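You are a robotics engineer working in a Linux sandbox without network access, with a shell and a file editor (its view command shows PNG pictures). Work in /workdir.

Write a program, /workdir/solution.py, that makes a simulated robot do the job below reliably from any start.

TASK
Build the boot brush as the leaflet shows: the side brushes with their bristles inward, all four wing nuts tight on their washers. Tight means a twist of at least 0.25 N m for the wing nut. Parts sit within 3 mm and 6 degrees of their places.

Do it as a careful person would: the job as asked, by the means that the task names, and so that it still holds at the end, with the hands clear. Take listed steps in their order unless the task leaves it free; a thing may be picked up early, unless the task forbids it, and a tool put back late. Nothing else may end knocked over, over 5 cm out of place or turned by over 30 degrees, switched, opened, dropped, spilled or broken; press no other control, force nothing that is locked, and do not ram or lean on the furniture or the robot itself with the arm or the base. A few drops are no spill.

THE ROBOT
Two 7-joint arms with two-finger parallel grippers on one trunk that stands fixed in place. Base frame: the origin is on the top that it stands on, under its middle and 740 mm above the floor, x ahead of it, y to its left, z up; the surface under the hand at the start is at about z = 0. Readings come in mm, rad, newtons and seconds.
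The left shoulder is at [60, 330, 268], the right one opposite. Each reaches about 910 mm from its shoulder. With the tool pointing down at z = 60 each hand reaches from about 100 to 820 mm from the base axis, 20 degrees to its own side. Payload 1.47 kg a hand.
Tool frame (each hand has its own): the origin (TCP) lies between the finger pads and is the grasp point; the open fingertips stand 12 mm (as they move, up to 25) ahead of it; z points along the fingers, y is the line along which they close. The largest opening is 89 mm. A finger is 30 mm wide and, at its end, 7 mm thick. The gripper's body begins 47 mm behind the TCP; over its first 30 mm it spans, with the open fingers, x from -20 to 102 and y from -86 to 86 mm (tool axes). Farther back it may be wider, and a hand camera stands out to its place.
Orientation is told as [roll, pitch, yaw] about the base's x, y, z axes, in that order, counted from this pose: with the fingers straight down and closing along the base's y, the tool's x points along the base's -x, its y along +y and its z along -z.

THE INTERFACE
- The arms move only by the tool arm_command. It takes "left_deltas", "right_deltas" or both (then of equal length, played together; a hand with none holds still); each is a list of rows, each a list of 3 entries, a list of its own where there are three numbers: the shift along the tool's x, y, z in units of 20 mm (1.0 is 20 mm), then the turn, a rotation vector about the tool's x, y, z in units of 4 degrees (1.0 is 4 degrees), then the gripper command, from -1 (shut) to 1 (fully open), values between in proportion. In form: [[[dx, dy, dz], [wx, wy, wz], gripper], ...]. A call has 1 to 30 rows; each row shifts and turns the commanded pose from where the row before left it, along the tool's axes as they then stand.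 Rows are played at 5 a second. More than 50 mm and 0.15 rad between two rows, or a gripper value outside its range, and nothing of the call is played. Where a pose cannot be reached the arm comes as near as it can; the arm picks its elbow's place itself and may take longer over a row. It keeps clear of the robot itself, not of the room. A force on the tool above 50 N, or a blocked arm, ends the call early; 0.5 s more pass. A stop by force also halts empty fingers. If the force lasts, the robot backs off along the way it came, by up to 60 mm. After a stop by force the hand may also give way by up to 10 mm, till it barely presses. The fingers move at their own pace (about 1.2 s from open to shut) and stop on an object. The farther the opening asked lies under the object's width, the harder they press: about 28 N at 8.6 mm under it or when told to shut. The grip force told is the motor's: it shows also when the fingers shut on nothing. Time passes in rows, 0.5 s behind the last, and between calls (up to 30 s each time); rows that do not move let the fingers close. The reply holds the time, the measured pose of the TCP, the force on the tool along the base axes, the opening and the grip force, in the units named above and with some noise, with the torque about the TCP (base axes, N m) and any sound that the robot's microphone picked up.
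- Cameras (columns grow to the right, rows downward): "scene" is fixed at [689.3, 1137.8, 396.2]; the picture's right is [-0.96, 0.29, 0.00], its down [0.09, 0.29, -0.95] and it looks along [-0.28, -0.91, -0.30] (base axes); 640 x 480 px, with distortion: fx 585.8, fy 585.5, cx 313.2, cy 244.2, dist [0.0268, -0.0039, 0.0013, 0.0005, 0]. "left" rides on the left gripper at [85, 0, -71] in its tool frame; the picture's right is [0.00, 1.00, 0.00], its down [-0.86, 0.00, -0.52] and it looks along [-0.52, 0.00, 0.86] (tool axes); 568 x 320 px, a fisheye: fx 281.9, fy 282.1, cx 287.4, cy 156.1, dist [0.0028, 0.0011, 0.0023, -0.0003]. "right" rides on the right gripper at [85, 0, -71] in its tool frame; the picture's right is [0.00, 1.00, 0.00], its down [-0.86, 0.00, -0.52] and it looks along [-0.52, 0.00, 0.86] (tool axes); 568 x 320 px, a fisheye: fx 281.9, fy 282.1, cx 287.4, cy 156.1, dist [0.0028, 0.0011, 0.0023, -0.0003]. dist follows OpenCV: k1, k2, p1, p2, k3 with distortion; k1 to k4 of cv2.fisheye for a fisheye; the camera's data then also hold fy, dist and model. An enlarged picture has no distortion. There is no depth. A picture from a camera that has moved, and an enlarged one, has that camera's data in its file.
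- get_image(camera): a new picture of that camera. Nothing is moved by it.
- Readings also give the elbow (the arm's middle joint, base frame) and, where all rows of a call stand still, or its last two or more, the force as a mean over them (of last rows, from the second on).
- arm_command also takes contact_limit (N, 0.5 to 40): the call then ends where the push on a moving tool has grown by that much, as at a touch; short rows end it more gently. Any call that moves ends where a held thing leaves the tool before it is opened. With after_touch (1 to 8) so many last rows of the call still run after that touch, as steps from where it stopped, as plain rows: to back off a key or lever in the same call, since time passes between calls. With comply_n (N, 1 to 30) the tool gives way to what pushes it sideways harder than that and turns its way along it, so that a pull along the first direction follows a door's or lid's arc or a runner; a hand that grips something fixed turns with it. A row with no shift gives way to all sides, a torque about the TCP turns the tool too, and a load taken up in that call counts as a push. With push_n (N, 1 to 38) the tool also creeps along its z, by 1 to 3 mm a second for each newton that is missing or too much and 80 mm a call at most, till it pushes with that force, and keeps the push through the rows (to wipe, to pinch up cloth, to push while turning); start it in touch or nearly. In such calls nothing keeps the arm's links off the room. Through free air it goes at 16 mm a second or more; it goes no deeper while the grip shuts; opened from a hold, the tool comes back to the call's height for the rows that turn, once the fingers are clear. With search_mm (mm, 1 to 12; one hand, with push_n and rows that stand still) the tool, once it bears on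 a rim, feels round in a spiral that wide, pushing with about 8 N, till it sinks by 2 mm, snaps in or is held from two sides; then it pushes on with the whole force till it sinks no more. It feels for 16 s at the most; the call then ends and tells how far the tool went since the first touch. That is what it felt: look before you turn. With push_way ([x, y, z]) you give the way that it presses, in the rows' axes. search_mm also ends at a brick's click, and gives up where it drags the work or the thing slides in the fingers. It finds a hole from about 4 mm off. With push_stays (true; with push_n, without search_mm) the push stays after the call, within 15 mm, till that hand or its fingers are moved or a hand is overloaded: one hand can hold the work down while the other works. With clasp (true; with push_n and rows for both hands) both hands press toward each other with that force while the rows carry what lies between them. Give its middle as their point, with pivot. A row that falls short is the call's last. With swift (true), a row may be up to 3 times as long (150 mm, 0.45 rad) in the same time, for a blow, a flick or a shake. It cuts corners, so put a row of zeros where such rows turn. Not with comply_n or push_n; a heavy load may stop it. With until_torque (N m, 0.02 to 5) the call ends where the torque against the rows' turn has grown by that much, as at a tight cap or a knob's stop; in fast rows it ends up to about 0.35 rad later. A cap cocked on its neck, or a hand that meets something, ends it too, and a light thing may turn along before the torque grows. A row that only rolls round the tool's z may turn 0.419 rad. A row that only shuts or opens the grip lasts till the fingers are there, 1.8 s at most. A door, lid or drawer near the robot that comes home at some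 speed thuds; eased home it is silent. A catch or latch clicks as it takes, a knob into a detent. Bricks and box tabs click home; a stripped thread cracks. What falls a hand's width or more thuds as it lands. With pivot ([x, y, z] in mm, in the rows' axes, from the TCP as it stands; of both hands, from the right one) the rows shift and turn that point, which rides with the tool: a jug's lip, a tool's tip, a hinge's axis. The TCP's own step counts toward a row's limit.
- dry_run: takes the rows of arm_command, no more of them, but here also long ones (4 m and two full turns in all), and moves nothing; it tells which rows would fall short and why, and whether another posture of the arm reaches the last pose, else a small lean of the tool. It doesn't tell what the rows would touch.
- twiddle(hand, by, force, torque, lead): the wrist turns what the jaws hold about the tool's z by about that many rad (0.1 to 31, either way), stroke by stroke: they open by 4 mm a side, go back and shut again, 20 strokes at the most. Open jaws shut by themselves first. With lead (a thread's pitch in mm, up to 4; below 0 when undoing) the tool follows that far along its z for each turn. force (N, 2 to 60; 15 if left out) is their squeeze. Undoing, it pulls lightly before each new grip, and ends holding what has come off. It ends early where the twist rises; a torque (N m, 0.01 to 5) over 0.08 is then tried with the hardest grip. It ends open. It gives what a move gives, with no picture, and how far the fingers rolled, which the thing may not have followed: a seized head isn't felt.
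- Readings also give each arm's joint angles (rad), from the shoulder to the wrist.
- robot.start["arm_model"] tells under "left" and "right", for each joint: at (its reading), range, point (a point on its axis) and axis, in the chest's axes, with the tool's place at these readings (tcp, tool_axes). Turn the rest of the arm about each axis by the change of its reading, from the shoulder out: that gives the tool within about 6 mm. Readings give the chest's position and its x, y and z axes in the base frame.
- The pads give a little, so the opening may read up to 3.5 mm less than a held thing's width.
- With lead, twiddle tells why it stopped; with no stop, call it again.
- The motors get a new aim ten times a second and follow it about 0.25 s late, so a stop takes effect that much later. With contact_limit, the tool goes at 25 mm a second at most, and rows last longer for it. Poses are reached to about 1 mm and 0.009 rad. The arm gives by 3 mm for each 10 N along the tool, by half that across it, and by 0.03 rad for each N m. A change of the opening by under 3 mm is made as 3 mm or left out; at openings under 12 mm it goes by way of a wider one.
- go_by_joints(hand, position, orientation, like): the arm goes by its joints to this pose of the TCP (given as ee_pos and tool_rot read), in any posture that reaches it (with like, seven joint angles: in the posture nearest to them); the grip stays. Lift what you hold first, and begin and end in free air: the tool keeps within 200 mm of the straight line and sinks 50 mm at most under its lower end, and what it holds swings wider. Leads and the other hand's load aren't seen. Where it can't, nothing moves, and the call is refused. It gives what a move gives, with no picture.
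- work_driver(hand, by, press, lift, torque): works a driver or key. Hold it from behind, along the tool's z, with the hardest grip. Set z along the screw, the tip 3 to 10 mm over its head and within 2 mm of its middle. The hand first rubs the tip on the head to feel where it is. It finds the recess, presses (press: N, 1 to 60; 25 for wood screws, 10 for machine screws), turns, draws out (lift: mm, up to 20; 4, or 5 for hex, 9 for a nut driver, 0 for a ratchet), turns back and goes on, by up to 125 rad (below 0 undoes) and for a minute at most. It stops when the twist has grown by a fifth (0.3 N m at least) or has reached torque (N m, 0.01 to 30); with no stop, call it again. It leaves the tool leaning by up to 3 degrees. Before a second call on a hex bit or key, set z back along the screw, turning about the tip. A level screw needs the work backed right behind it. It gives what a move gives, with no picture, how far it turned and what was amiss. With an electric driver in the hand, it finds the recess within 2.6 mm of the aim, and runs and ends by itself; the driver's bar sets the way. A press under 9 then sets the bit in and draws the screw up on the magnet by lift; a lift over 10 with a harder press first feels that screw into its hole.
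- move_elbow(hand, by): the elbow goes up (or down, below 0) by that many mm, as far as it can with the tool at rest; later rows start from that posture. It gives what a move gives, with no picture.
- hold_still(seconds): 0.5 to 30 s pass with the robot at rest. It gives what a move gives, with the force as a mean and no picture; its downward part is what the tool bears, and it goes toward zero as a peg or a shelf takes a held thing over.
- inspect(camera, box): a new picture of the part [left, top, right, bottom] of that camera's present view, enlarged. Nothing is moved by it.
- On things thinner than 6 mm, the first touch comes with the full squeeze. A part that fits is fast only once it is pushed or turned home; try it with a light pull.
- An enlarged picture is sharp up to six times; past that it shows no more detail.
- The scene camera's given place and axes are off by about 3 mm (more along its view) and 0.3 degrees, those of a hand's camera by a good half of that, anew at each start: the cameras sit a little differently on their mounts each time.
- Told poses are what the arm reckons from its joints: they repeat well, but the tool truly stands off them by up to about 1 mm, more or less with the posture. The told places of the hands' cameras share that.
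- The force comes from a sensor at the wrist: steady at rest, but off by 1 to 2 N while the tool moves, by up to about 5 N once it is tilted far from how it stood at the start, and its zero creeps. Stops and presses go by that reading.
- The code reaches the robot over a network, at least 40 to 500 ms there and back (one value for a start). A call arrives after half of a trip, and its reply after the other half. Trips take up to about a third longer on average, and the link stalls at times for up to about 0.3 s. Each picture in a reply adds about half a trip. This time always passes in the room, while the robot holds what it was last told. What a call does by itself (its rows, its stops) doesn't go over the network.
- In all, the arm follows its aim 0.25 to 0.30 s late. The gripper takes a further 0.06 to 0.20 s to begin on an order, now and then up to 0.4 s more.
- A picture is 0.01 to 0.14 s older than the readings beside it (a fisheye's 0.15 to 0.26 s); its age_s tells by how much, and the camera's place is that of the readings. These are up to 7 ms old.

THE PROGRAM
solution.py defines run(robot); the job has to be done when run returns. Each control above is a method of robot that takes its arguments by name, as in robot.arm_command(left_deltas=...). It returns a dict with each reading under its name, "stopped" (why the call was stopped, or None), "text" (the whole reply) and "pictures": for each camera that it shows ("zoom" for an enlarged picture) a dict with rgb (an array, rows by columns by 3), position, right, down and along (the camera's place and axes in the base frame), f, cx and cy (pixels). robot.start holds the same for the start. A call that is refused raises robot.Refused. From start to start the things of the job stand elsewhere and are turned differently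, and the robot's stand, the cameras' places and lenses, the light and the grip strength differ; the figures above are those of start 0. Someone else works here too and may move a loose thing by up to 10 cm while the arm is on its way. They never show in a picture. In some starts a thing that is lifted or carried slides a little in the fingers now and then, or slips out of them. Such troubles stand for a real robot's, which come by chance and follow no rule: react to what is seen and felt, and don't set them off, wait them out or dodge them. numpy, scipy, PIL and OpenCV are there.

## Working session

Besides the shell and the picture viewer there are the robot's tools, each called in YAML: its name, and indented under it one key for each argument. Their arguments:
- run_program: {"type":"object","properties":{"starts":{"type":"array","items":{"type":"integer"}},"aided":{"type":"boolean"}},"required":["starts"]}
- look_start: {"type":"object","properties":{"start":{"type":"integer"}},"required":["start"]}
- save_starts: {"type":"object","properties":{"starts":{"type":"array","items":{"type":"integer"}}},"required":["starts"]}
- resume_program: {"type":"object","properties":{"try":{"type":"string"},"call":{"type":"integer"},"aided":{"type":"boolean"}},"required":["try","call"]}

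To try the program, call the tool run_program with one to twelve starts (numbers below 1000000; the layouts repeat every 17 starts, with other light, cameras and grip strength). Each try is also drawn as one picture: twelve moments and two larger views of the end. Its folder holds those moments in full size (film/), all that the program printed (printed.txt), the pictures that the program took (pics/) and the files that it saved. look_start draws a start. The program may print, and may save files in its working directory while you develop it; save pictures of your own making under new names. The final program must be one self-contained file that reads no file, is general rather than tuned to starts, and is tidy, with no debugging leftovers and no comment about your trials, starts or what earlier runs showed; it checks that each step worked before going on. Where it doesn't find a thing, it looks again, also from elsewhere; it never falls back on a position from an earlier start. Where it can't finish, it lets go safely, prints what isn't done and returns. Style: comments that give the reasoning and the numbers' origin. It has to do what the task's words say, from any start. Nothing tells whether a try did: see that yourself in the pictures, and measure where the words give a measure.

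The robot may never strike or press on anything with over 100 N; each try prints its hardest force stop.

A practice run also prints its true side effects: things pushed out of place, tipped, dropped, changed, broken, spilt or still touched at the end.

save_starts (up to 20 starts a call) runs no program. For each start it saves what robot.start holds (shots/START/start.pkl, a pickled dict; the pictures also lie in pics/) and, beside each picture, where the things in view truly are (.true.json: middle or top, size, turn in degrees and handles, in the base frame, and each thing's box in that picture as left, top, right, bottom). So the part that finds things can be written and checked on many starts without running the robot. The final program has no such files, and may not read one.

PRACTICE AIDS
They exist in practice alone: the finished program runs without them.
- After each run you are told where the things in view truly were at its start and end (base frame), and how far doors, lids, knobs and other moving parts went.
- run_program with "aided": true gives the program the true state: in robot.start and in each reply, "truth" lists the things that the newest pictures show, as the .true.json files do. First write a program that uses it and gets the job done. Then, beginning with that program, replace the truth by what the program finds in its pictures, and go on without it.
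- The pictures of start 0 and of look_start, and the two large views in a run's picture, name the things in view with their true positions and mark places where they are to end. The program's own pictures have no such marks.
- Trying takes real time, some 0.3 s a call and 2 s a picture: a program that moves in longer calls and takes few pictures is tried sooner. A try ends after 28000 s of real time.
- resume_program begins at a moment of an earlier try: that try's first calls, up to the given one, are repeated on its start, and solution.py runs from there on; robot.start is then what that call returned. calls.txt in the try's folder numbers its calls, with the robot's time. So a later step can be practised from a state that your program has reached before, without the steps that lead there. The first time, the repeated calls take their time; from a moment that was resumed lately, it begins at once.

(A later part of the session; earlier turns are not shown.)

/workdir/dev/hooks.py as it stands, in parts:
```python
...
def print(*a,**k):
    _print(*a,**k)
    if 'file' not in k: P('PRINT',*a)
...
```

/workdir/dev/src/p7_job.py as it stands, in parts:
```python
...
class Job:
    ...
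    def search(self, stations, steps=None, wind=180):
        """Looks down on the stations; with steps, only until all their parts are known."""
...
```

View /tmp/m.png

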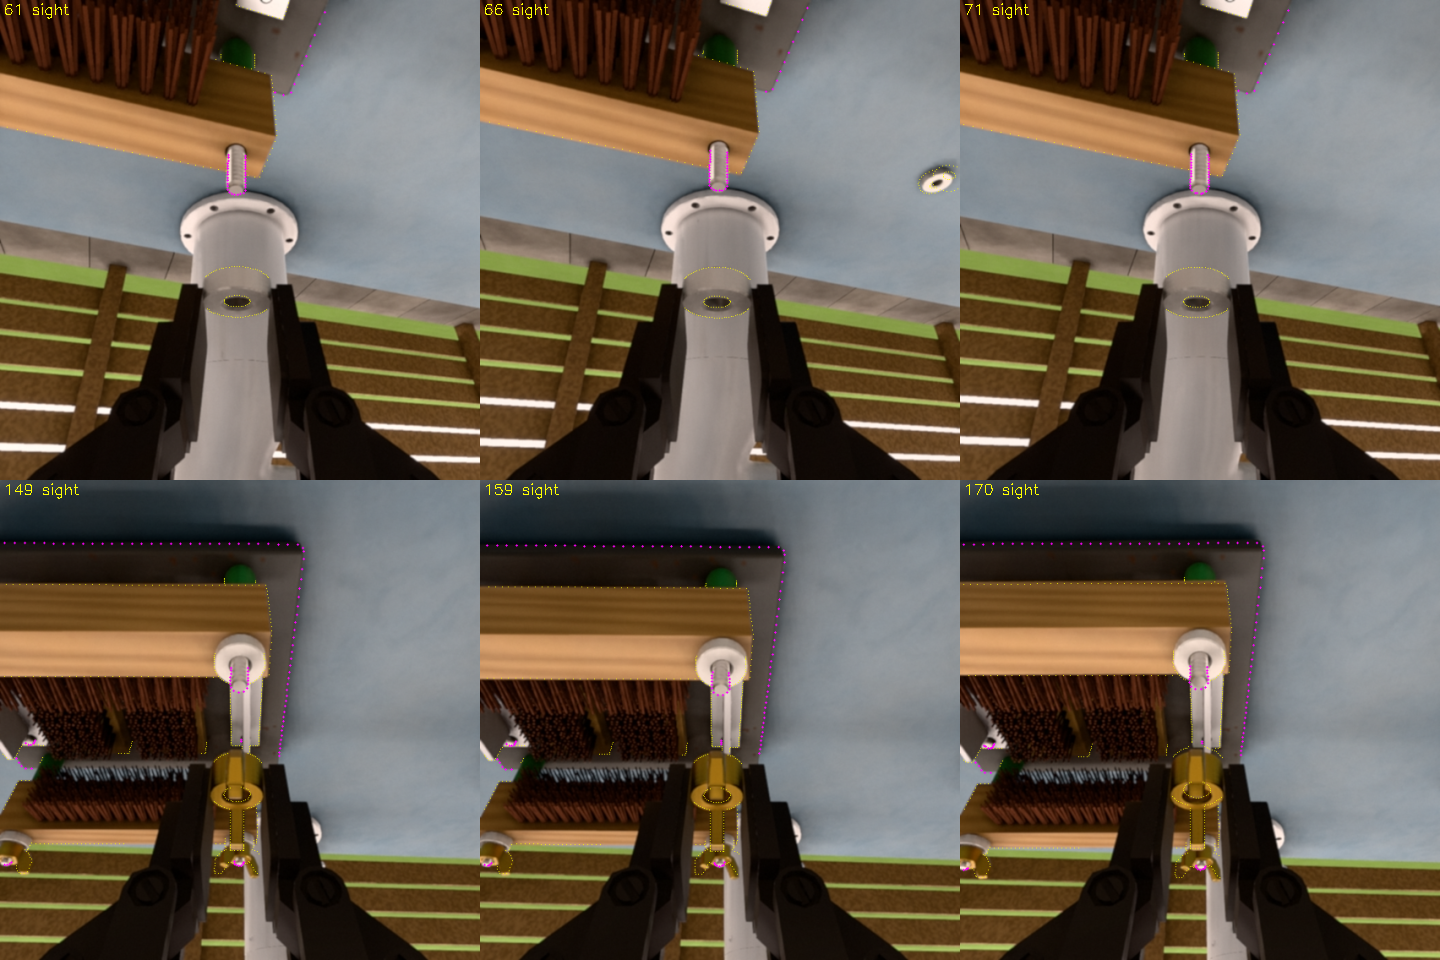

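```bash
cd /workdir; grep -n "in_hand\|=====\|PRINT\|sight" runs/034_start57/trace.txt | sed -n '45,150p' | cut -c1-200
```

```text
271:[393 632s] ===== washer pick [529. 558.  31.] wind 184 tilt 25 worth 55.0 g [ 1.67  0.   30.72] 18.125 0 seat [-95. -92.] wind 187 worth 10.0
276:[405 658s]   fit in_hand #52 washer [-0.23 -0.08  0.  ] [ 0. -0. -0.] 1.00 [0.72 1.  ]
278:[408 665s]   fit in_hand #53 washer [-0.07  0.04  0.  ] [ 0. -0.  0.] 1.00 [0.98 0.06]
279:[408 665s]   fit sight #53 base [-0.12 -0.18  0.  ] [-0.    0.    0.05] 0.95 [0.16 0.7 ]
280:[408 665s]   fit sight #53 stud [0.14 0.37 0.  ] [-0.  0. -0.] 1.00 [0. 1.]
298:[429 689s] ===== washer pick [460. 579.  31.] wind 178 tilt 25 worth 55.0 g [ 1.67  0.   30.72] 18.125 0 seat [ 95. -92.] wind 162 worth 10.0
303:[440 712s]   fit in_hand #56 washer [ 0.39 -0.03  0.  ] [0. 0. 0.] 1.00 [0.73 1.  ]
305:[443 718s]   fit in_hand #57 washer [0.26 0.06 0.  ] [ 0. -0.  0.] 0.99 [0.95 0.  ]
306:[443 718s]   fit sight #57 base [-0.26 -0.51  0.  ] [0.  0.  0.1] 0.97 [0.18 0.58]
307:[443 718s]   fit sight #57 stud [ 0.07 -0.59  0.  ] [ 0. -0. -0.] 1.00 [0. 1.]
330:[471 746s] ===== washer pick [ 44. 119.  31.] wind 199 tilt -25 worth 55.0 g [-1.67  0.   30.72] 18.125 0 seat [-95.  92.] wind 180 worth 10.0
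335:[482 770s]   fit in_hand #60 washer [ 1.   -0.08  0.  ] [-0. -0.  0.] 1.00 [0.96 0.9 ]
337:[485 777s]   fit in_hand #61 washer [ 0.19 -0.01  0.  ] [-0. -0.  0.] 0.67 [0.96 0.  ]
338:[485 777s]   fit in_hand #61 washer [-1.14  0.02  0.64] [-0.    0.91 -0.  ] 0.69 [0.96 0.  ]
339:[485 777s] PRINT Trying again: the washer is not seen in the hand as it was taken.
347:[502 815s] ===== washer pick [159. -34.  31.] wind 240 tilt -25 worth 55.0 g [-1.67  0.   30.72] 18.125 0 seat [-95.  92.] wind 180 worth 10.0
353:[512 840s]   fit in_hand #65 washer [ 0.69 -0.07  0.  ] [-0. -0.  0.] 1.00 [0.97 0.88]
355:[515 846s]   fit in_hand #66 washer [ 0.13 -0.06  0.  ] [-0.  0. -0.] 0.63 [0.98 0.  ]
356:[515 846s]   fit in_hand #66 washer [-1.11 -0.01  0.59] [-0.    1.05  0.  ] 0.63 [0.98 0.  ]
357:[515 846s] PRINT Trying again: the washer is not seen in the hand as it was taken.
367:[536 881s] ===== washer pick [ 44. 120.  31.] wind 124 tilt -25 worth 53.0 g [-1.67  0.   30.72] 18.125 0 seat [-95.  92.] wind 180 worth 10.0
373:[547 908s]   fit in_hand #70 washer [ 0.73 -0.19  0.  ] [-0. -0.  0.] 1.00 [0.94 0.98]
375:[550 917s]   fit in_hand #71 washer [0.32 0.07 0.  ] [-0.  0.  0.] 0.62 [0.98 0.  ]
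376:[550 917s]   fit in_hand #71 washer [-1.15  0.08  0.69] [-0.    1.26 -0.  ] 0.60 [0.98 0.  ]
377:[550 917s] PRINT Trying again: the washer is not seen in the hand as it was taken.
385:[567 957s] ===== washer pick [157. -36.  31.] wind 105 tilt -25 worth 52.4 g [-1.67  0.   30.72] 18.125 0 seat [-95.  92.] wind 180 worth 10.0
391:[578 985s]   fit in_hand #75 washer [ 0.59 -0.14  0.  ] [-0. -0.  0.] 1.00 [0.96 0.88]
393:[581 994s]   fit in_hand #76 washer [0.26 0.06 0.  ] [ 0. -0.  0.] 0.70 [0.96 0.  ]
394:[581 994s]   fit in_hand #76 washer [-1.58  0.07  0.9 ] [-0.   1.2 -0. ] 0.70 [0.96 0.  ]
395:[581 994s]   fit sight #76 base [ 0.55  0.34 -0.  ] [-0.   -0.   -0.11] 1.00 [0.29 0.24]
396:[581 994s]   fit sight #76 stud [-0.59  0.59  0.  ] [-0. -0.  0.] 0.96 [1.   0.44]
413:[601 1016s] ===== washer pick [ 46. 120.  28.] wind 244 tilt 0 worth 42.4 g [ 0.    0.   27.75] 0.0 0 seat [95. 92.] wind 204 worth 10.0
419:[612 1039s]   fit in_hand #79 washer [ 0.25 -0.03  0.  ] [-0. -0. -0.] 1.00 [0.87 0.5 ]
421:[615 1047s]   fit in_hand #80 washer [ 0.08 -0.1   0.  ] [ 0. -0. -0.] 1.00 [0.93 0.57]
422:[615 1047s]   fit sight #80 base [-0.47  0.05 -0.  ] [ 0.   -0.   -0.06] 0.99 [0.37 0.6 ]
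423:[615 1047s]   fit sight #80 stud [-0.04  0.72  0.  ] [-0. -0. -0.] 1.00 [0. 1.]
440:[635 1070s] ===== wing nut pick [200.  -2.  27.] wind 220 tilt 0 worth 55.0 g [ 0.    0.   26.83] 25.0 0 seat [-95.  92.] wind 180 worth 10.0
446:[646 1094s]   fit in_hand #83 wing nut [0.1  0.38 0.  ] [ 0.    0.   -0.67] 1.00 [0.96 0.49]
448:[649 1100s]   fit in_hand #84 wing nut [ 0.07  0.32 -0.  ] [ 0.    0.   -0.22] 0.99 [0.93 0.43]
449:[649 1100s]   fit sight #84 base [-0.29  0.29 -0.  ] [ 0.    0.   -0.27] 0.99 [0.24 0.43]
450:[649 1100s]   fit sight #84 stud [-0.09  0.33  0.  ] [-0. -0. -0.] 1.00 [0.88 0.84]
565:[764 1323s] ===== wing nut pick [108. -13.  30.] wind 240 tilt 15 worth 55.0 g [ 0.    6.3  29.88] 26.875 0 seat [ 95. -92.] wind 177 worth 10.0
571:[775 1347s]   fit in_hand #88 wing nut [ 0.11 -0.1  -0.  ] [ 0.    0.   -0.95] 0.96 [0.85 0.74]
573:[778 1354s]   fit in_hand #89 wing nut [-0.11  0.2   0.  ] [-0.   0.  -0.5] 0.91 [0.95 0.  ]
574:[778 1354s]   fit sight #89 base [-0.1   0.38  0.  ] [-0.   -0.    0.01] 0.96 [0.25 0.51]
575:[778 1354s]   fit sight #89 stud [-0.15  0.07  0.  ] [-0. -0. -0.] 1.00 [0. 0.]
687:[889 1580s] ===== wing nut pick [677. 378.  30.] wind 137 tilt -15 worth 54.8 g [-0.   -6.3  29.88] 26.875 0 seat [95. 92.] wind 174 worth 10.0
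693:[900 1605s]   fit in_hand #93 wing nut [0.14 0.69 0.  ] [ 0.   -0.    0.21] 1.00 [0.92 0.77]
695:[903 1612s]   fit in_hand #94 wing nut [-0.07  0.27 -0.  ] [-0.   -0.    0.11] 0.99 [0.93 0.39]
696:[903 1612s]   fit sight #94 base [-0.24  0.75  0.  ] [-0.   -0.   -0.01] 0.93 [0.24 0.27]
697:[903 1612s]   fit sight #94 stud [-0.1   0.24  0.  ] [-0. -0. -0.] 0.94 [0.94 0.88]
810:[1015 1808s] ===== wing nut pick [654. 439.  31.] wind 194 tilt 25 worth 55.0 g [ 1.69  0.   30.76] 18.125 0 seat [-95. -92.] wind 172 worth 8.1
816:[1026 1832s]   fit in_hand #98 wing nut [ 0.1  -0.08 -0.  ] [0.   0.   0.08] 0.88 [0.81 0.93]
818:[1029 1840s]   fit in_hand #99 wing nut [-0.12 -0.17 -0.  ] [ 0.   -0.   -0.36] 0.88 [0.82 0.  ]
819:[1029 1840s]   fit sight #99 base [-0.1   0.91  0.  ] [-0.   -0.    0.03] 0.98 [0.23 0.54]
820:[1029 1840s]   fit sight #99 stud [0. 0. 0.] [-0. -0.  0.] 0.00 [0. 1.]
821:[1029 1840s] PRINT Trying again: the base is not where it was.
829:[1046 1877s] ===== wing nut pick [654. 441.  31.] wind 200 tilt 25 worth 49.0 g [ 1.69  0.   30.76] 18.125 0 seat [-95. -92.] wind 172 worth 8.1
835:[1055 1899s]   fit in_hand #103 wing nut [-0.41 -0.05 -0.  ] [0.   0.   0.27] 0.85 [0.8  0.91]
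837:[1058 1906s]   fit in_hand #104 wing nut [-0.11 -0.24 -0.  ] [-0.   -0.   -0.22] 0.88 [0.82 0.  ]
838:[1058 1906s]   fit sight #104 base [-0.38 -0.53  0.  ] [-0. -0.  0.] 0.99 [0.24 0.6 ]
839:[1058 1906s]   fit sight #104 stud [ 0. -0.  0.] [ 0. -0. -0.] 0.00 [0. 1.]
840:[1058 1906s] PRINT Trying again: the base is not where it was.
848:[1075 1946s] ===== wing nut pick [653. 441.  31.] wind 199 tilt 25 worth 43.0 g [ 1.69  0.   30.76] 18.125 0 seat [-95. -92.] wind 172 worth 8.1
854:[1086 1970s]   fit in_hand #108 wing nut [ 0.07 -0.04 -0.  ] [-0.    0.    0.26] 0.85 [0.81 0.93]
856:[1089 1978s]   fit in_hand #109 wing nut [-0.15 -0.22 -0.  ] [-0.  -0.  -0.3] 0.88 [0.83 0.  ]
857:[1089 1978s]   fit sight #109 base [-0.    0.13  0.  ] [-0.   -0.    0.04] 0.97 [0.23 0.39]
858:[1089 1978s]   fit sight #109 stud [-0.  0.  0.] [ 0.  0. -0.] 0.00 [0. 1.]
859:[1089 1978s] PRINT Trying again: the base is not where it was.
867:[1106 2016s] ===== wing nut pick [653. 440.  31.] wind 201 tilt 25 worth 37.0 g [ 1.69  0.   30.76] 18.125 0 seat [-95. -92.] wind 172 worth 8.1
873:[1115 2037s]   fit in_hand #113 wing nut [-0.14 -0.03 -0.  ] [0.  0.  0.2] 0.85 [0.81 0.91]
875:[1118 2045s]   fit in_hand #114 wing nut [-0.05 -0.21 -0.  ] [-0.   -0.   -0.39] 0.90 [0.82 0.  ]
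876:[1118 2045s]   fit sight #114 base [-0.44 -0.04  0.  ] [-0.   -0.   -0.02] 0.97 [0.23 0.47]
877:[1118 2045s]   fit sight #114 stud [0. 0. 0.] [ 0.  0. -0.] 0.00 [0. 1.]
878:[1118 2045s] PRINT Trying again: the base is not where it was.
886:[1135 2084s] ===== wing nut pick [654. 439.  31.] wind 201 tilt 25 worth 31.0 g [ 1.69  0.   30.76] 18.125 0 seat [-95. -92.] wind 172 worth 8.1
892:[1145 2106s]   fit in_hand #118 wing nut [-0.41  0.03 -0.  ] [0.   0.   0.16] 0.85 [0.8  0.93]
894:[1148 2114s]   fit in_hand #119 wing nut [-0.05 -0.13 -0.  ] [-0.  -0.  -0.3] 0.90 [0.8 0. ]
895:[1148 2114s]   fit sight #119 base [-0.02 -0.47  0.  ] [-0.   -0.    0.06] 0.98 [0.24 0.58]
896:[1148 2114s]   fit sight #119 stud [ 0. -0.  0.] [ 0. -0. -0.] 0.00 [0. 1.]
897:[1148 2114s] PRINT Trying again: the base is not where it was.
905:[1165 2152s] ===== wing nut pick [654. 436.  31.] wind 202 tilt 25 worth 25.0 g [ 1.69  0.   30.76] 18.125 0 seat [-95. -92.] wind 172 worth 8.1
911:[1176 2176s]   fit in_hand #123 wing nut [ 0.09  0.03 -0.  ] [0.   0.   0.36] 0.88 [0.8  0.96]
913:[1179 2184s]   fit in_hand #124 wing nut [-0.05 -0.24 -0.  ] [ 0.   -0.   -0.22] 0.88 [0.81 0.  ]
914:[1179 2184s]   fit sight #124 base [ 0.15 -0.23  0.  ] [-0. -0.  0.] 0.99 [0.24 0.7 ]
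915:[1179 2184s]   fit sight #124 stud [ 0. -0. -0.] [-0.  0.  0.] 0.00 [0. 1.]
916:[1179 2184s] PRINT Trying again: the base is not where it was.
924:[1196 2221s] ===== wing nut pick [654. 435.  31.] wind 201 tilt 25 worth 19.0 g [ 1.69  0.   30.76] 18.125 0 seat [-95. -92.] wind 172 worth 8.1
930:[1206 2243s]   fit in_hand #128 wing nut [-0.25 -0.03 -0.  ] [0.  0.  0.4] 0.87 [0.8  0.93]
932:[1209 2251s]   fit in_hand #129 wing nut [-0.07 -0.21 -0.  ] [ 0.   -0.   -0.23] 0.87 [0.81 0.  ]
933:[1209 2251s]   fit sight #129 base [ 0.04 -0.68  0.  ] [-0.   -0.    0.02] 0.99 [0.23 0.52]
934:[1209 2251s]   fit sight #129 stud [ 0. -0.  0.] [-0. -0.  0.] 0.00 [0. 1.]
935:[1209 2251s] PRINT Trying again: the base is not where it was.
943:[1226 2291s] ===== wing nut pick [655. 432.  31.] wind 203 tilt 25 worth 13.0 g [ 1.69  0.   30.76] 18.125 0 seat [-95. -92.] wind 172 worth 8.1
949:[1237 2314s]   fit in_hand #133 wing nut [-0.33 -0.05 -0.  ] [0.   0.   0.38] 0.86 [0.81 0.92]
951:[1240 2322s]   fit in_hand #134 wing nut [-0.11 -0.13 -0.  ] [-0.   -0.   -0.12] 0.88 [0.79 0.  ]
952:[1240 2322s]   fit sight #134 base [-0.34  0.16  0.  ] [-0.   0.   0.1] 0.99 [0.23 0.49]
953:[1240 2322s]   fit sight #134 stud [ 0.  0. -0.] [-0. -0.  0.] 0.00 [0. 1.]
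954:[1240 2322s] PRINT Trying again: the base is not where it was.
962:[1257 2359s] ===== wing nut pick [655. 431.  31.] wind 202 tilt 25 worth 7.0 g [ 1.69  0.   30.76] 18.125 0 seat [-95. -92.] wind 172 worth 8.1
968:[1268 2382s]   fit in_hand #138 wing nut [-0.19 -0.03 -0.  ] [0.   0.   0.17] 0.87 [0.81 0.95]
970:[1271 2390s]   fit in_hand #139 wing nut [-0.11 -0.21 -0.  ] [-0.   -0.   -0.37] 0.89 [0.82 0.  ]
971:[1271 2390s]   fit sight #139 base [-0.11 -0.2   0.  ] [-0.    0.    0.03] 0.98 [0.23 0.69]
972:[1271 2390s]   fit sight #139 stud [-0.  0.  0.] [ 0. -0. -0.] 0.00 [0. 1.]
973:[1271 2390s] PRINT Trying again: the base is not where it was.
981:[1288 2426s] ===== wing nut pick [657. 431.  31.] wind 204 tilt 25 worth 1.0 g [ 1.69  0.   30.76] 18.125 0 seat [-95. -92.] wind 172 worth 8.1
```

```bash
cd /workdir; for d in runs/02[5-9]_* runs/03[0-2]_* runs/034_*; do [ -f $d/trace.txt ] && grep -H -B2 "not seen in the hand" $d/trace.txt | grep "fit in_hand" | cut -c1-170; done; echo; python3 - <<'E'
import re,glob,collections,numpy as np
S=collections.defaultdict(list)
for f in glob.glob('/workdir/runs/03[0-2]_*/trace.txt'):
    for l in open(f):
        m=re.search(r'fit in_hand #\d+ ([a-z ]+) \[(.*?)\] \[(.*?)\] ([\d.]+)',l)
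        if m: S[m[1]].append((float(m[4]),f.split('/')[3],l.strip()[:130]))
for k,v in S.items():
    v.sort(); print(k,len(v)); [print('   ',x[1],x[2]) for x in v[:4]]
E
```

```text
runs/027_start44/trace.txt-[1112 1872s]   fit in_hand #97 wing nut [2.93 1.06 0.  ] [-0.    0.   -0.25] 0.42 [0.68 0.58]
runs/031_start47/trace.txt-[311 479s]   fit in_hand #41 spacer [ 1.05 -0.1  -0.  ] [-0.  0.  0.] 0.66 [0.69 0.49]
runs/031_start49/trace.txt-[313 474s]   fit in_hand #42 spacer [ 0.14 -0.09 -0.  ] [-0.  0.  0.] 0.70 [0.73 0.39]
runs/031_start52/trace.txt-[467 786s]   fit in_hand #60 side brush [-1.14  0.18  0.17] [-0.04 -1.3   0.01] 0.43 [0.88 0.31]
runs/034_start55/trace.txt-[388 620s]   fit in_hand #49 side brush [ 0.3  -0.08  0.19] [-0.13 -0.34 -0.41] 0.30 [0.78 0.67]
runs/034_start57/trace.txt-[485 777s]   fit in_hand #61 washer [ 0.19 -0.01  0.  ] [-0. -0.  0.] 0.67 [0.96 0.  ]
runs/034_start57/trace.txt-[485 777s]   fit in_hand #61 washer [-1.14  0.02  0.64] [-0.    0.91 -0.  ] 0.69 [0.96 0.  ]
runs/034_start57/trace.txt-[515 846s]   fit in_hand #66 washer [ 0.13 -0.06  0.  ] [-0.  0. -0.] 0.63 [0.98 0.  ]
runs/034_start57/trace.txt-[515 846s]   fit in_hand #66 washer [-1.11 -0.01  0.59] [-0.    1.05  0.  ] 0.63 [0.98 0.  ]
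runs/034_start57/trace.txt-[550 917s]   fit in_hand #71 washer [0.32 0.07 0.  ] [-0.  0.  0.] 0.62 [0.98 0.  ]
runs/034_start57/trace.txt-[550 917s]   fit in_hand #71 washer [-1.15  0.08  0.69] [-0.    1.26 -0.  ] 0.60 [0.98 0.  ]
runs/034_start57/trace.txt-[1332 2526s]   fit in_hand #149 wing nut [-0.36 -0.09  0.  ] [ 0.    0.   -0.03] 0.61 [0.95 0.02]
runs/034_start57/trace.txt-[1332 2526s]   fit in_hand #149 wing nut [-3.52 -0.17  3.25] [-0.   -3.8   0.26] 0.65 [0.94 0.01]
runs/034_start57/trace.txt-[1394 2664s]   fit in_hand #159 wing nut [-0.37 -0.05  0.  ] [-0.    0.    0.01] 0.62 [0.96 0.02]
runs/034_start57/trace.txt-[1394 2664s]   fit in_hand #159 wing nut [-3.46 -0.11  3.27] [-0.   -5.58  0.33] 0.65 [0.94 0.01]
runs/034_start57/trace.txt-[1470 2822s]   fit in_hand #170 wing nut [ 2.05 -0.05  0.  ] [-0.    0.    0.19] 0.63 [0.96 0.01]
runs/034_start57/trace.txt-[1470 2822s]   fit in_hand #170 wing nut [-1.37 -0.03  3.74] [-0.   -4.82  0.19] 0.68 [0.95 0.01]

sole brush 82
    032_start56 [112 221s]   fit in_hand #20 sole brush [-0.35  0.12  0.09] [-0.3   0.06  0.15] 0.79 [0.93 0.04]
    031_start29 [91 159s]   fit in_hand #17 sole brush [-0.07  0.11  0.86] [-0.25 -0.33  0.14] 0.80 [0.89 0.04]
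    031_start31 [92 153s]   fit in_hand #17 sole brush [-0.16  0.12 -0.03] [-0.11  0.06  0.17] 0.80 [0.9  0.03]
    032_start65 [113 192s]   fit in_hand #20 sole brush [-0.16  0.24  0.25] [-0.34 -0.12  0.32] 0.80 [0.91 0.01]
scraper 87
    031_start43 [163 282s]   fit in_hand #25 scraper [ 0.56 -0.    0.45] [-0.02 -0.47 -0.01] 0.97 [0.98 0.  ]
    031_start49 [127 202s]   fit in_hand #21 scraper [ 0.39 -0.09 -3.28] [ 0.   -1.15  0.02] 0.99 [0.96 0.01]
    032_start62 [156 297s]   fit in_hand #24 scraper [-0.65  0.04  0.99] [0.01 0.17 0.01] 0.99 [0.81 1.  ]
    031_start29 [121 200s]   fit in_hand #20 scraper [ 0.02 -0.    1.21] [ 0.   -0.34 -0.14] 1.00 [0.96 1.  ]
spacer 170
    031_start47 [311 479s]   fit in_hand #41 spacer [ 1.05 -0.1  -0.  ] [-0.  0.  0.] 0.66 [0.69 0.49]
    031_start49 [313 474s]   fit in_hand #42 spacer [ 0.14 -0.09 -0.  ] [-0.  0.  0.] 0.70 [0.73 0.39]
    031_start52 [267 446s]   fit in_hand #37 spacer [0.19 0.46 0.  ] [ 0.  0. -0.] 0.79 [0.76 0.93]
    031_start29 [259 408s]   fit in_hand #36 spacer [-0.36 -0.11 -0.  ] [-0.  0.  0.] 0.87 [0.84 0.83]
side brush 106
    031_start52 [467 786s]   fit in_hand #60 side brush [-1.14  0.18  0.17] [-0.04 -1.3   0.01] 0.43 [0.88 0.31]
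    031_start50 [334 503s]   fit in_hand #44 side brush [ 0.28 -0.37  1.72] [-0.71 -0.16  0.32] 0.80 [0.81 0.92]
    031_start29 [363 567s]   fit in_hand #48 side brush [-0.47 -0.37  1.91] [-0.71  0.61  0.07] 0.86 [0.95 0.81]
    031_start31 [334 501s]   fit in_hand #45 side brush [0.37 0.03 0.54] [ 0.42 -0.34  0.27] 0.93 [0.97 0.43]
washer 163
    032_start54 [465 727s]   fit in_hand #60 washer [0.06 0.05 0.  ] [-0. -0. -0.] 0.88 [0.92 0.56]
    032_start57 [431 695s]   fit in_hand #54 washer [-0.11  0.02  0.  ] [-0. -0.  0.] 0.90 [0.93 0.54]
    032_start59 [606 1005s]   fit in_hand #79 washer [ 0.01 -0.01  0.  ] [-0. -0. -0.] 0.91 [0.94 0.54]
    032_start65 [501 752s]   fit in_hand #61 washer [-0.03 -0.03  0.  ] [-0. -0. -0.] 0.91 [0.88 0.53]
wing nut 187
    031_start31 [543 804s]   fit in_hand #69 wing nut [ 0.23 -0.61  0.31] [ 0.   -1.17 -0.92] 0.76 [0.89 0.27]
    031_start31 [543 804s]   fit in_hand #69 wing nut [ 0.32 -0.62  0.  ] [ 0.   -0.   -0.95] 0.78 [0.9  0.25]
    032_start56 [676 1218s]   fit in_hand #76 wing nut [-1.69  0.09  2.13] [ 0.   -0.52 -0.03] 0.82 [0.92 0.23]
    032_start56 [676 1218s]   fit in_hand #76 wing nut [0.4 0.2 0. ] [-0.   -0.   -0.57] 0.84 [0.94 0.23]
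```

```bash
cd /workdir; awk '/===== side brush/{c++} c>=1 && c<=4' runs/034_start55/trace.txt | cut -c1-210 | head -150
```

```text
[342 550s] ===== side brush pick [745. 266.  42.] wind 204 tilt 27 worth 55.0 g [14.94 14.5  41.55] 4.875 0 seat [  0. -92.] wind 246 worth 10.0
[345 561s]   note #46 [('wing nut', 218, -61, 0.59)]
[347 565s]   sink [46.6  4. ] False at [745.4 264.4  83.6] e [-0.65  1.44  1.24] [0.39 0.1  0.03] F [-0.1  0.2 -0.1] T [-0.01 -0.02 -0.01] op 67.5
[350 568s]   settled [0.3  0.15 0.6 ] [-0.21 -0.19  0.18]
[351 571s]   sink [43.4  4. ] False at [745.1 265.9  41.3] e [-0.58  0.91  1.01] [ 0.2  -0.25 -0.  ] F [-0.1  0.2 -0.3] T [-0.01 -0.02 -0.01] op 67.5
[352 573s]   grip 55.4 [-0.6  0.2 -0.3]
[353 573s]   fit in_hand #47 side brush [-0.34 -0.64  1.42] [-0.52  0.12  0.16] 1.00 [0.93 0.94]
[354 575s]   taken [-32.63  15.14  29.96] at [744.2 265.9 100.3] e [-1.79  0.61  1.51] [ 0.2  -0.07 -0.  ] F [-0.2  0.1 -2.5] T [ 0.01 -0.06 -0.01] op 55.4 J [-0.12  0.66  0.28  1.65 -0.76  0.52  1.01]
[356 580s]   fit in_hand #48 side brush [ 0.41 -0.09  0.53] [ 0.01 -0.16  0.03] 1.00 [0.96 0.66]
[356 580s]   fit sight #48 base [-0.5   0.68 -0.  ] [-0.    0.   -0.09] 1.00 [0.67 0.93]
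[360 585s]   settled [-0.1  -0.05  0.1 ] [-0.13 -0.09  0.14]
[361 586s]     hold at [447.9 184.8 175.8] e [-2.24  1.91  0.76] [ 0.26  0.18 -0.01] F [-0.2  0.2 -2.5] T [ 0.02 -0.05 -0.02] op 55.4
[361 586s]   ease from
[362 587s]     hold at [448.  185.  174.3] e [-2.18  1.85  1.12] [ 0.26  0.18 -0.01] F [-0.1  0.1 -2.3] T [ 0.03 -0.04 -0.01] op 55.4
[363 588s]     hold at [448.  185.2 173.5] e [-1.91  1.67  0.88] [0.26 0.18 0.  ] F [-0.1  0.1 -2.4] T [ 0.03 -0.04 -0.01] op 55.4
[364 590s]     hold at [448.4 185.  172.3] e [-1.79  2.06  0.97] [0.08 0.19 0.12] F [ 0.3 -0.1 -2.1] T [ 0.04 -0.12 -0.07] op 55.4
[365 591s]     hold at [448.2 184.3 171.2] e [-2.4   2.27  0.69] [ 0.2   0.01 -0.11] F [ 0.2 -0.4 -1.8] T [-0.06 -0.01  0.04] op 55.4
[366 592s]     hold at [448.2 183.9 170.7] e [-2.41  2.37  0.14] [ 0.15 -0.1  -0.02] F [ 0.2 -0.2 -1.2] T [-0.13  0.02  0.04] op 55.4
[367 594s]     hold at [448.5 184.5 169.4] e [-2.06  2.02  0.86] [ 0.16  0.18 -0.03] F [ 0.4 -0.6 -2.8] T [ 0.   -0.08  0.08] op 55.4
[368 595s]     hold at [448.5 184.6 168.4] e [-1.88  1.7   0.73] [0.08 0.19 0.12] F [ 0.3 -0.2 -2.4] T [ 0.02 -0.06 -0.01] op 55.4
[368 595s]   ease 6.9 True
[369 597s]    stop: stopped in row 6 (left hand): the force on the tool changed by as much []
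[369 597s]   sink [66.8  8. ] True at [448.6 184.5 149.7] e [ 0. -0.  0.] [-0.  0.  0.] F [ 0.1 -0.3 -2.2] T [ 0.   -0.05  0.03] op 55.4
[369 597s]   ease from
[370 598s]     hold at [448.6 184.5 149.4] e [ 0.4  -0.15 -0.7 ] [-0.09  0.23  0.18] F [ 0.  -0.3 -1.4] T [ 0.04 -0.13 -0.04] op 55.4
[371 599s]     hold at [448.7 184.8 148.1] e [ 0.51 -0.4  -0.17] [-0.07 -0.4   0.15] F [-0.3  0.2 -0.3] T [-0.18  0.08 -0.04] op 55.4
[372 600s]     hold at [449.  184.5 147.1] e [0.31 0.04 0.25] [-0.11 -0.57  0.22] F [0.1 1.7 1.2] T [-0.29  0.18 -0.09] op 55.4
[373 602s]     hold at [449.  184.4 147. ] e [-0.04  0.32  0.08] [-0.06 -0.57  0.12] F [0.2 1.6 1.2] T [-0.28  0.16 -0.07] op 55.4
[374 603s]     hold at [448.9 184.4 147. ] e [-0.35  0.42 -0.18] [-0.02 -0.57  0.04] F [0.2 1.5 1.1] T [-0.26  0.16 -0.06] op 55.0
[375 604s]     hold at [449.  184.8 146.9] e [-0.29  0.37 -0.17] [-0.05 -0.57 -0.12] F [-0.9 -0.8  0.4] T [-0.3   0.16 -0.03] op 55.0
[376 606s]     hold at [449.2 184.7 146.9] e [ 0.19  0.53 -0.3 ] [ 0.02 -0.57 -0.03] F [-0.7  0.7  1.1] T [-0.28  0.18 -0.07] op 55.0
[377 607s]     hold at [448.7 184.6 147. ] e [-0.09  0.42 -0.69] [-0.07 -0.35 -0.32] F [1.4 0.3 0.7] T [-0.27  0.07  0.  ] op 55.0
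[378 608s]     hold at [448.7 184.7 146.2] e [-0.55  0.09 -0.29] [-0.14 -0.69 -0.18] F [-0.1 -1.7  0.7] T [-0.36  0.19 -0.01] op 55.0
[378 608s]   ease 3 True
[379 609s]    stop: stopped in row 3 (left hand): the force on the tool changed by as much []
[379 609s]   sink [44.9  8. ] True at [449.  184.4 142.5] e [0. 0. 0.] [-0.  0.  0.] F [ 1.3 -1.8 -2.9] T [ 0.01 -0.12 -0.03] op 55.0
[379 609s]   ease from
[380 611s]     hold at [449.  184.4 142.6] e [ 0.67 -0.63 -1.11] [-0.11 -0.11 -0.01] F [ 0.  -0.6 -0.7] T [ 0.13 -0.24  0.04] op 55.0
[381 612s]     hold at [449.  184.5 142.6] e [ 1.13 -0.88 -1.62] [-0.15 -0.11  0.08] F [-1.8  0.6  2.9] T [ 0.03 -0.1  -0.03] op 55.0
[382 613s]     hold at [449.  184.5 142.5] e [ 1.08 -0.52 -1.06] [-0.15 -0.11  0.06] F [-1.8  0.8  3.1] T [ 0.   -0.07 -0.06] op 55.0
[383 614s]     hold at [448.9 184.5 142.5] e [ 0.95 -0.19 -0.59] [-0.12 -0.12 -0.1 ] F [ 2.9  0.1 -0.8] T [-0.12  0.01 -0.25] op 55.0
[384 616s]     hold at [448.7 184.7 142.5] e [ 0.79 -1.05 -1.44] [-0.15 -0.12 -0.5 ] F [-0.5  0.3  2.7] T [-0.02 -0.09  0.35] op 55.0
[385 617s]     hold at [448.7 184.6 142.4] e [ 0.56 -0.91 -1.04] [-0.26 -0.   -0.04] F [-0.2  0.7  1.5] T [-0.07 -0.11 -0.09] op 55.0
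[385 617s]   ease 3 False
[386 618s]    stop: stopped in row 2 (left hand): the force on the tool changed by as much []
[386 618s]   sink [6.5 3.  0.8] True at [448.8 184.6 142.5] e [-0.  0.  0.] [-0.  0. -0.] F [ 1.9 -0.8 -3.8] T [ 0.02 -0.23  0.  ] op 55.0
[388 620s]   fit in_hand #49 side brush [ 0.3  -0.08  0.19] [-0.13 -0.34 -0.41] 0.30 [0.78 0.67]
[388 620s] PRINT Trying again: the side brush is not seen in the hand as it was taken.
[392 635s]    stop: stopped in row 11 (left hand): the force on the tool changed by as muc []
[392 635s]   sink [50  4] True at [746.9 265.2  61.5] e [ 0. -0. -0.] [-0.  0. -0.] F [-0.8  0.3  0.2] T [-0.02  0.04 -0.02] op 56.2
[393 636s]    stop: stopped in row 4 (left hand): the force on the tool changed by as much []
[393 636s]   sink [14  3  1] True at [746.9 265.2  61.5] e [ 0. -0. -0.] [-0.  0. -0.] F [-0.4  0.  -1.4] T [ 0.01 -0.03 -0.01] op 56.2
[399 646s]   fit find_base #50 base [2.05 3.61 0.  ] [ 0.   -0.    0.74] 1.00 [0.65 0.89]
[399 646s]   base [398.31 210.68] 44.6
[399 646s]   note #50 [('wing nut', 218, -61, 0.59), ('side brush', 735, 247, 0.5)]
[402 653s]   note #51 [('wing nut', 218, -61, 0.59), ('wing nut', 566, 340, 0.57), ('side brush', 735, 247, 0.5)]
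[405 653s] ===== side brush pick [346. -52.  42.] wind 92 tilt 27 worth 54.9 g [-14.94  14.5   41.55] 4.875 0 seat [ 0. 92.] wind 235 worth 10.0
[409 668s]   note #52 [('wing nut', 566, 340, 0.57), ('side brush', 735, 247, 0.5), ('wing nut', 218, -61, 0.58)]
[411 673s]   sink [46.6  4. ] False at [346.7 -52.3  85.5] e [-0.39 -0.38 -0.76] [ 0.03  0.1  -0.06] F [ 0.1 -0.2 -0.3] T [ 0.01  0.04 -0.01] op 66.7
[414 676s]   settled [-0.11  0.54  0.17] [ 0.03  0.1  -0.06]
[415 679s]   sink [43.4  4. ] False at [346.5 -52.5  41.7] e [-0.27 -0.31 -1.24] [ 0.01  0.24 -0.02] F [ 0.1 -0.3 -0.1] T [ 0.02  0.04 -0.01] op 66.7
[416 681s]   grip 55.4 [ 0.1 -0.2 -0.1]
[417 681s]   fit in_hand #53 side brush [-0.1  -0.23  0.48] [-0.19  0.06  0.02] 1.00 [0.91 0.95]
[418 683s]   taken [-31.84 -14.73  30.55] at [345.9 -51.9 101.2] e [-0.42  0.53 -0.76] [0.19 0.01 0.08] F [ 0.1  0.  -2.6] T [-0.04  0.06  0.  ] op 55.4 J [ 1.11  0.28 -0.38  2.12  0.71  0.97 -2.2 ]
[421 691s]   fit in_hand #54 side brush [-0.27  0.   -0.15] [-0.22  0.17  0.09] 1.00 [0.93 0.66]
[421 691s]   fit sight #54 base [-0.58 -0.57 -0.  ] [0.   0.   0.35] 1.00 [0.6  0.95]
[425 696s]   settled [0.38 0.71 0.11] [ 0.3  -0.19  0.2 ]
[426 697s]     hold at [354.5 274.7 176.1] e [ 0.85  0.66 -0.4 ] [ 0.07 -0.06  0.19] F [-0.2  0.3 -2.3] T [-0.02 -0.04 -0.03] op 55.4
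[426 697s]   ease from
[427 699s]     hold at [354.5 274.9 175.3] e [ 1.15  0.52 -0.7 ] [ 0.07 -0.06  0.19] F [-0.3  0.3 -2.4] T [-0.02 -0.06 -0.03] op 55.4
[428 700s]     hold at [354.4 275.1 173.9] e [ 1.14  0.33 -0.48] [ 0.07 -0.06  0.19] F [-0.1  0.2 -2.4] T [ 0.   -0.05 -0.01] op 55.4
[429 701s]     hold at [354.5 275.1 172.6] e [ 1.16  0.36 -0.36] [ 0.06 -0.06  0.22] F [ 0.   0.3 -2.3] T [-0.01 -0.02 -0.01] op 55.4
[430 702s]     hold at [354.6 275.4 171.8] e [ 1.56  0.19 -0.61] [ 0.04 -0.06  0.25] F [-0.1  0.1 -2.3] T [ 0.   -0.03 -0.02] op 55.4
[431 704s]     hold at [354.8 275.6 170.4] e [ 1.74  0.13 -0.29] [-0.08 -0.06  0.36] F [-0.3  0.2 -2.2] T [ 0.01 -0.03 -0.04] op 55.0
[432 705s]     hold at [354.1 275.  168.9] e [ 0.8   0.06 -0.4 ] [ 0.04 -0.06  0.25] F [ 0.   0.2 -2.3] T [-0.01 -0.02 -0.02] op 55.0
[433 706s]     hold at [354.1 275.4 167.8] e [ 1.09 -0.27 -0.37] [ 0.03 -0.06  0.26] F [-0.1  0.2 -2.3] T [ 0.   -0.04 -0.02] op 55.0
[433 706s]   ease 7.2 True
[434 708s]    stop: stopped in row 8 (left hand): the force on the tool changed by as much []
[434 708s]   sink [66.2  8. ] True at [354.9 275.3 144.1] e [ 0. -0. -0.] [0. 0. 0.] F [-0.1  0.2 -2.3] T [-0.01 -0.04 -0.02] op 55.0
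[434 708s]   ease from
[435 710s]     hold at [354.7 275.5 143. ] e [ 0.04 -0.32 -0.09] [-0.01 -0.    0.02] F [ 0.   0.5 -2.4] T [ 0.   -0.04 -0.01] op 55.0
[436 711s]     hold at [354.8 274.8 141.6] e [-0.49  0.25 -0.13] [-0.16  0.34  0.2 ] F [ 0.9  2.6 -1.5] T [ 0.11 -0.11 -0.09] op 55.0
[437 712s]     hold at [354.8 275.2 141. ] e [-0.61  0.18 -0.6 ] [-0.03  0.11  0.06] F [ 0.1  0.2 -3.3] T [ 0.13 -0.25 -0.12] op 55.0
[437 712s]   ease 3 True
[438 715s]   sink [39.4  8. ] False at [354.2 275.3 102. ] e [-0.75 -0.31 -1.1 ] [-0.03  0.11 -0.05] F [-0.7 -0.3 -1.8] T [ 0.03 -0.09 -0.01] op 55.0
[439 716s]    stop: stopped in row 3 (left hand): the force on the tool changed by as much []
[439 716s]   sink [4.9 3.  0.8] True at [354.  275.4 102. ] e [ 0. -0.  0.] [ 0. -0.  0.] F [-0.9 -0.2 -1.6] T [ 0.05 -0.07  0.03] op 55.0
[443 720s]   fit seen_at #55 base [-0.28 -0.67  0.  ] [-0.    0.    0.16] 1.00 [0.48 0.99]
[443 720s]   fit on_seat #55 side brush [0.21 0.51 1.26] [-0.13  0.   -0.03] 1.00 [0.92 0.75]
[443 720s]   seen_at side brush [0.21 0.51 1.26] [-0.13  0.   -0.03]
[446 720s] ===== side brush pick [745. 266.  41.] wind 204 tilt 27 worth 49.0 g [14.94 14.5  41.55] 4.875 0 seat [  0. -92.] wind 247 worth 10.0
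[449 729s]   note #56 [('wing nut', 566, 340, 0.57), ('side brush', 735, 247, 0.5), ('wing nut', 218, -61, 0.58)]
[451 735s]   sink [46.4  4. ] False at [745.2 266.7  85.8] e [ 1.05 -0.74 -0.37] [ 0.14  0.07 -0.13] F [-0.2  0.3  0. ] T [-0.03 -0.01 -0.03] op 67.5
[454 738s]   settled [0.13 0.03 0.4 ] [ 0.14  0.07 -0.13]
[455 741s]   sink [43.6  4. ] False at [744.4 266.3  41.1] e [ 1.08 -1.74  0.06] [ 0.33  0.17 -0.32] F [-0.1  0.4 -0.3] T [-0.05 -0.02 -0.02] op 67.5
[456 743s]   grip 55.0 [-1.   0.7  2.1]
[457 743s]   fit in_hand #57 side brush [ 2.74 -0.6   1.4 ] [-0.82 -0.01 -0.23] 1.00 [0.92 0.95]
[458 745s]   taken [-30.37  15.08  32.37] at [744.1 266.3 101.1] e [ 0.83 -1.84 -0.07] [ 0.15 -0.06 -0.06] F [-0.1  0.3 -2.4] T [-0.02 -0.04 -0.03] op 55.0 J [-0.18  0.67  0.36  1.65 -0.81  0.54  1.03]
[460 750s]   fit in_hand #58 side brush [ 0.3  -0.21  0.66] [-0.14 -0.09  0.07] 1.00 [0.95 0.62]
[460 750s]   fit sight #58 base [-0.36  0.38 -0.  ] [0.   0.   0.05] 0.98 [0.31 0.47]
[464 754s]   settled [ 0.24 -0.6  -0.26] [ 0.01 -0.02  0.01]
[465 756s]     hold at [460.4 164.6 177.5] e [ 1.37 -0.06 -0.87] [ 0.01 -0.05  0.03] F [-0.1  0.3 -2.4] T [ 0.   -0.04 -0.02] op 55.0
[465 756s]   ease from
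[466 757s]     hold at [460.4 164.8 175.8] e [ 1.26 -0.19 -0.36] [ 0.01 -0.05  0.03] F [ 0.1  0.2 -2.4] T [ 0.   -0.01 -0.01] op 55.0
[467 758s]     hold at [460.5 164.8 175.3] e [ 1.63 -0.19 -0.96] [ 0.01 -0.05  0.05] F [ 0.1  0.2 -2.3] T [ 0.    0.   -0.01] op 55.0
[468 759s]     hold at [460.4 164.6 173.7] e [ 1.23 -0.16 -0.68] [-0.    0.06  0.06] F [-0.1  0.3 -2. ] T [ 0.02 -0.05 -0.02] op 55.0
[469 761s]     hold at [460.9 164.3 172.6] e [ 1.35  0.4  -0.6 ] [-0.15  0.06  0.01] F [ 0.7 -1.3 -0.7] T [-0.01 -0.15 -0.08] op 55.0
[470 762s]     hold at [461.1 164.1 171.8] e [ 1.43  0.26 -0.44] [-0.04  0.   -0.08] F [ 0.8 -0.9 -2.7] T [-0.02 -0.08 -0.03] op 55.0
[471 763s]     hold at [461.3 163.6 170.6] e [ 1.29  0.39 -0.51] [ 0.19  0.   -0.1 ] F [-0.1  0.3 -2.5] T [ 0.   -0.02 -0.02] op 55.0
[472 764s]     hold at [461.3 163.9 169.4] e [ 1.47  0.17 -0.41] [ 0.08  0.   -0.1 ] F [-0.1  0.3 -2.4] T [ 0.01 -0.03 -0.02] op 55.0
[472 764s]   ease 7.3 True
[473 768s]   sink [66.5  8. ] False at [461.  163.  102.7] e [ 0.65  0.6  -0.66] [ 0.19  0.   -0.1 ] F [-0.1  0.1 -2.5] T [ 0.02 -0.03 -0.01] op 55.0
[474 770s]    stop: stopped in row 7 (left hand): the force on the tool changed by as much []
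[474 770s]   sink [4.3 3.  0.8] True at [461.3 163.1 100.7] e [-0.  0.  0.] [-0. -0. -0.] F [ 0.   0.3 -2.4] T [ 0.01 -0.04 -0.02] op 55.0
[478 775s]   fit seen_at #59 base [-0.41  0.34  0.  ] [ 0.   -0.   -0.29] 0.98 [0.44 1.  ]
[478 775s]   fit on_seat #59 side brush [0.15 0.07 0.98] [ 0.46 -0.12  0.35] 0.99 [0.95 0.72]
[478 775s]   seen_at side brush [0.15 0.07 0.98] [ 0.46 -0.12  0.35]
[481 775s] ===== washer pick [573. 581.  31.] wind 184 tilt 25 worth 55.0 g [ 1.67  0.   30.72] 18.125 0 seat [-95. -92.] wind 186 worth 10.0
[484 785s]   note #60 [('wing nut', 566, 340, 0.57), ('wing nut', 218, -61, 0.58)]
[486 791s]   sink [77.7  4. ] False at [572.2 578.9  41.9] e [-1.02 -0.23  0.74] [-0.16  0.1  -0.16] F [-0.1  0.3 -0.2] T [-0.03 -0.02 -0.02] op 36.3
[489 794s]   settled [-0.34  0.25  0.28] [ 0.11 -0.19  0.  ]
[490 796s]   sink [12.3  4. ] False at [573.2 578.7  30.9] e [-0.28  0.31  0.06] [-0.1   0.1  -0.22] F [ 0.   0.3 -0.1] T [-0.04  0.   -0.02] op 36.3
[491 797s]   grip 22.6 [0.  0.2 0. ]
[492 797s]   fit in_hand #61 washer [0.02 0.13 0.  ] [ 0. -0. -0.] 1.00 [0.71 1.  ]
[493 799s]   taken [-11.65   0.13  28.77] at [573.3 579.1  91.1] e [ 0.06  0.02 -0.  ] [-0.1   0.1  -0.22] F [ 0.1  0.3 -0.4] T [-0.03  0.01 -0.02] op 22.6 J [-0.38  0.34 -0.07  2.23 -0.08  0.15  0.15]
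[495 805s]   fit in_hand #62 washer [-0.    0.04  0.  ] [-0. -0.  0.] 1.00 [0.98 0.09]
[495 805s]   fit sight #62 base [ 0.02 -0.84 -0.  ] [ 0.   -0.   -0.04] 0.91 [0.14 0.39]
[495 805s]   fit sight #62 stud [ 0.1  -0.19  0.  ] [ 0.  0. -0.] 1.00 [0. 1.]
[499 810s]   settled [-0.3  -0.54  0.41] [-0.25 -0.31  0.3 ]
[500 811s]     hold at [394.8  79.3 164.9] e [-0.51 -0.12  0.42] [-0.05  0.18  0.21] F [-0.1  0.  -0.3] T [-0.01 -0.01  0.  ] op 22.6
[500 811s]   ease from
[501 812s]     hold at [394.7  79.2 163.9] e [-0.46  0.02  0.23] [-0.05  0.18  0.21] F [-0.2  0.  -0.2] T [ 0.   -0.01  0.01] op 22.6
[502 813s]     hold at [394.7  79.4 162.7] e [-0.54 -0.17  0.22] [-0.06  0.18  0.22] F [-0.2  0.1 -0.5] T [-0.02 -0.03  0.01] op 22.6
[503 815s]     hold at [394.7  79.3 161.9] e [-0.3  -0.07 -0.11] [-0.06  0.18  0.24] F [-0.1  0.  -0.2] T [ 0.   -0.02  0.01] op 22.6
[504 816s]     hold at [394.7  79.4 160.7] e [-0.36 -0.16 -0.1 ] [-0.07  0.18  0.25] F [-0.1  0.  -0.2] T [-0.01  0.    0.01] op 22.6
[505 817s]     hold at [394.4  79.4 159.1] e [-0.77 -0.01  0.18] [-0.19  0.07  0.27] F [ 0.   0.  -0.5] T [-0.03 -0.01  0.  ] op 22.6
[506 818s]     hold at [394.2  79.5 157.8] e [-1.04  0.02  0.17] [-0.08  0.18  0.27] F [-0.1 -0.2 -0.2] T [0.   0.01 0.  ] op 22.6
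[506 818s]   ease 6.6 True
[507 820s]   sink [16.8  8. ] False at [394.2  79.1 141.3] e [-0.73  0.37 -0.01] [ 0.15  0.18 -0.1 ] F [ 0.1  0.  -0.2] T [-0.02  0.    0.01] op 22.6
[508 822s]    stop: stopped in row 5 (left hand): the force on the tool changed by as much []
[508 822s]   sink [4.8 3.  0.8] True at [394.2  79.1 139.4] e [0. 0. 0.] [ 0. -0.  0.] F [ 0.  -0.1  0.3] T [-0.03  0.    0.01] op 22.6
[512 827s]   fit seen_at #63 base [-0.24 -0.66  0.  ] [ 0.   -0.   -0.06] 0.99 [0.25 0.43]
[512 827s]   fit on_seat #63 washer [ 0.41 -0.08  1.02] [-0.    0.02  0.  ] 0.95 [0. 0.]
[512 827s]   seen_at washer [ 0.41 -0.08  1.02] [-0.    0.02  0.  ]
[515 827s] ===== washer pick [644. 513.  31.] wind 238 tilt 25 worth 55.0 g [ 1.67  0.   30.72] 18.125 0 seat [ 95. -92.] wind 164 worth 10.0
[518 838s]   note #64 [('wing nut', 566, 340, 0.57), ('wing nut', 218, -61, 0.58)]
[520 844s]   sink [77.7  4. ] False at [645.1 511.9  42.1] e [-1.15  1.59  0.46] [-0.03  0.1   0.07] F [-0.1  0.1 -0.1] T [-0.01 -0.01  0.  ] op 35.9
[523 848s]   settled [-0.55  0.36  0.85] [-0.03  0.1   0.07]
[524 849s]   sink [12.3  4. ] False at [643.7 512.4  30.3] e [-1.42  1.57  0.11] [-0.08  0.23  0.17] F [-0.1  0.2 -0.2] T [-0.02 -0.01  0.  ] op 35.9
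[525 851s]   grip 24.2 [0.  0.1 0.1]
```

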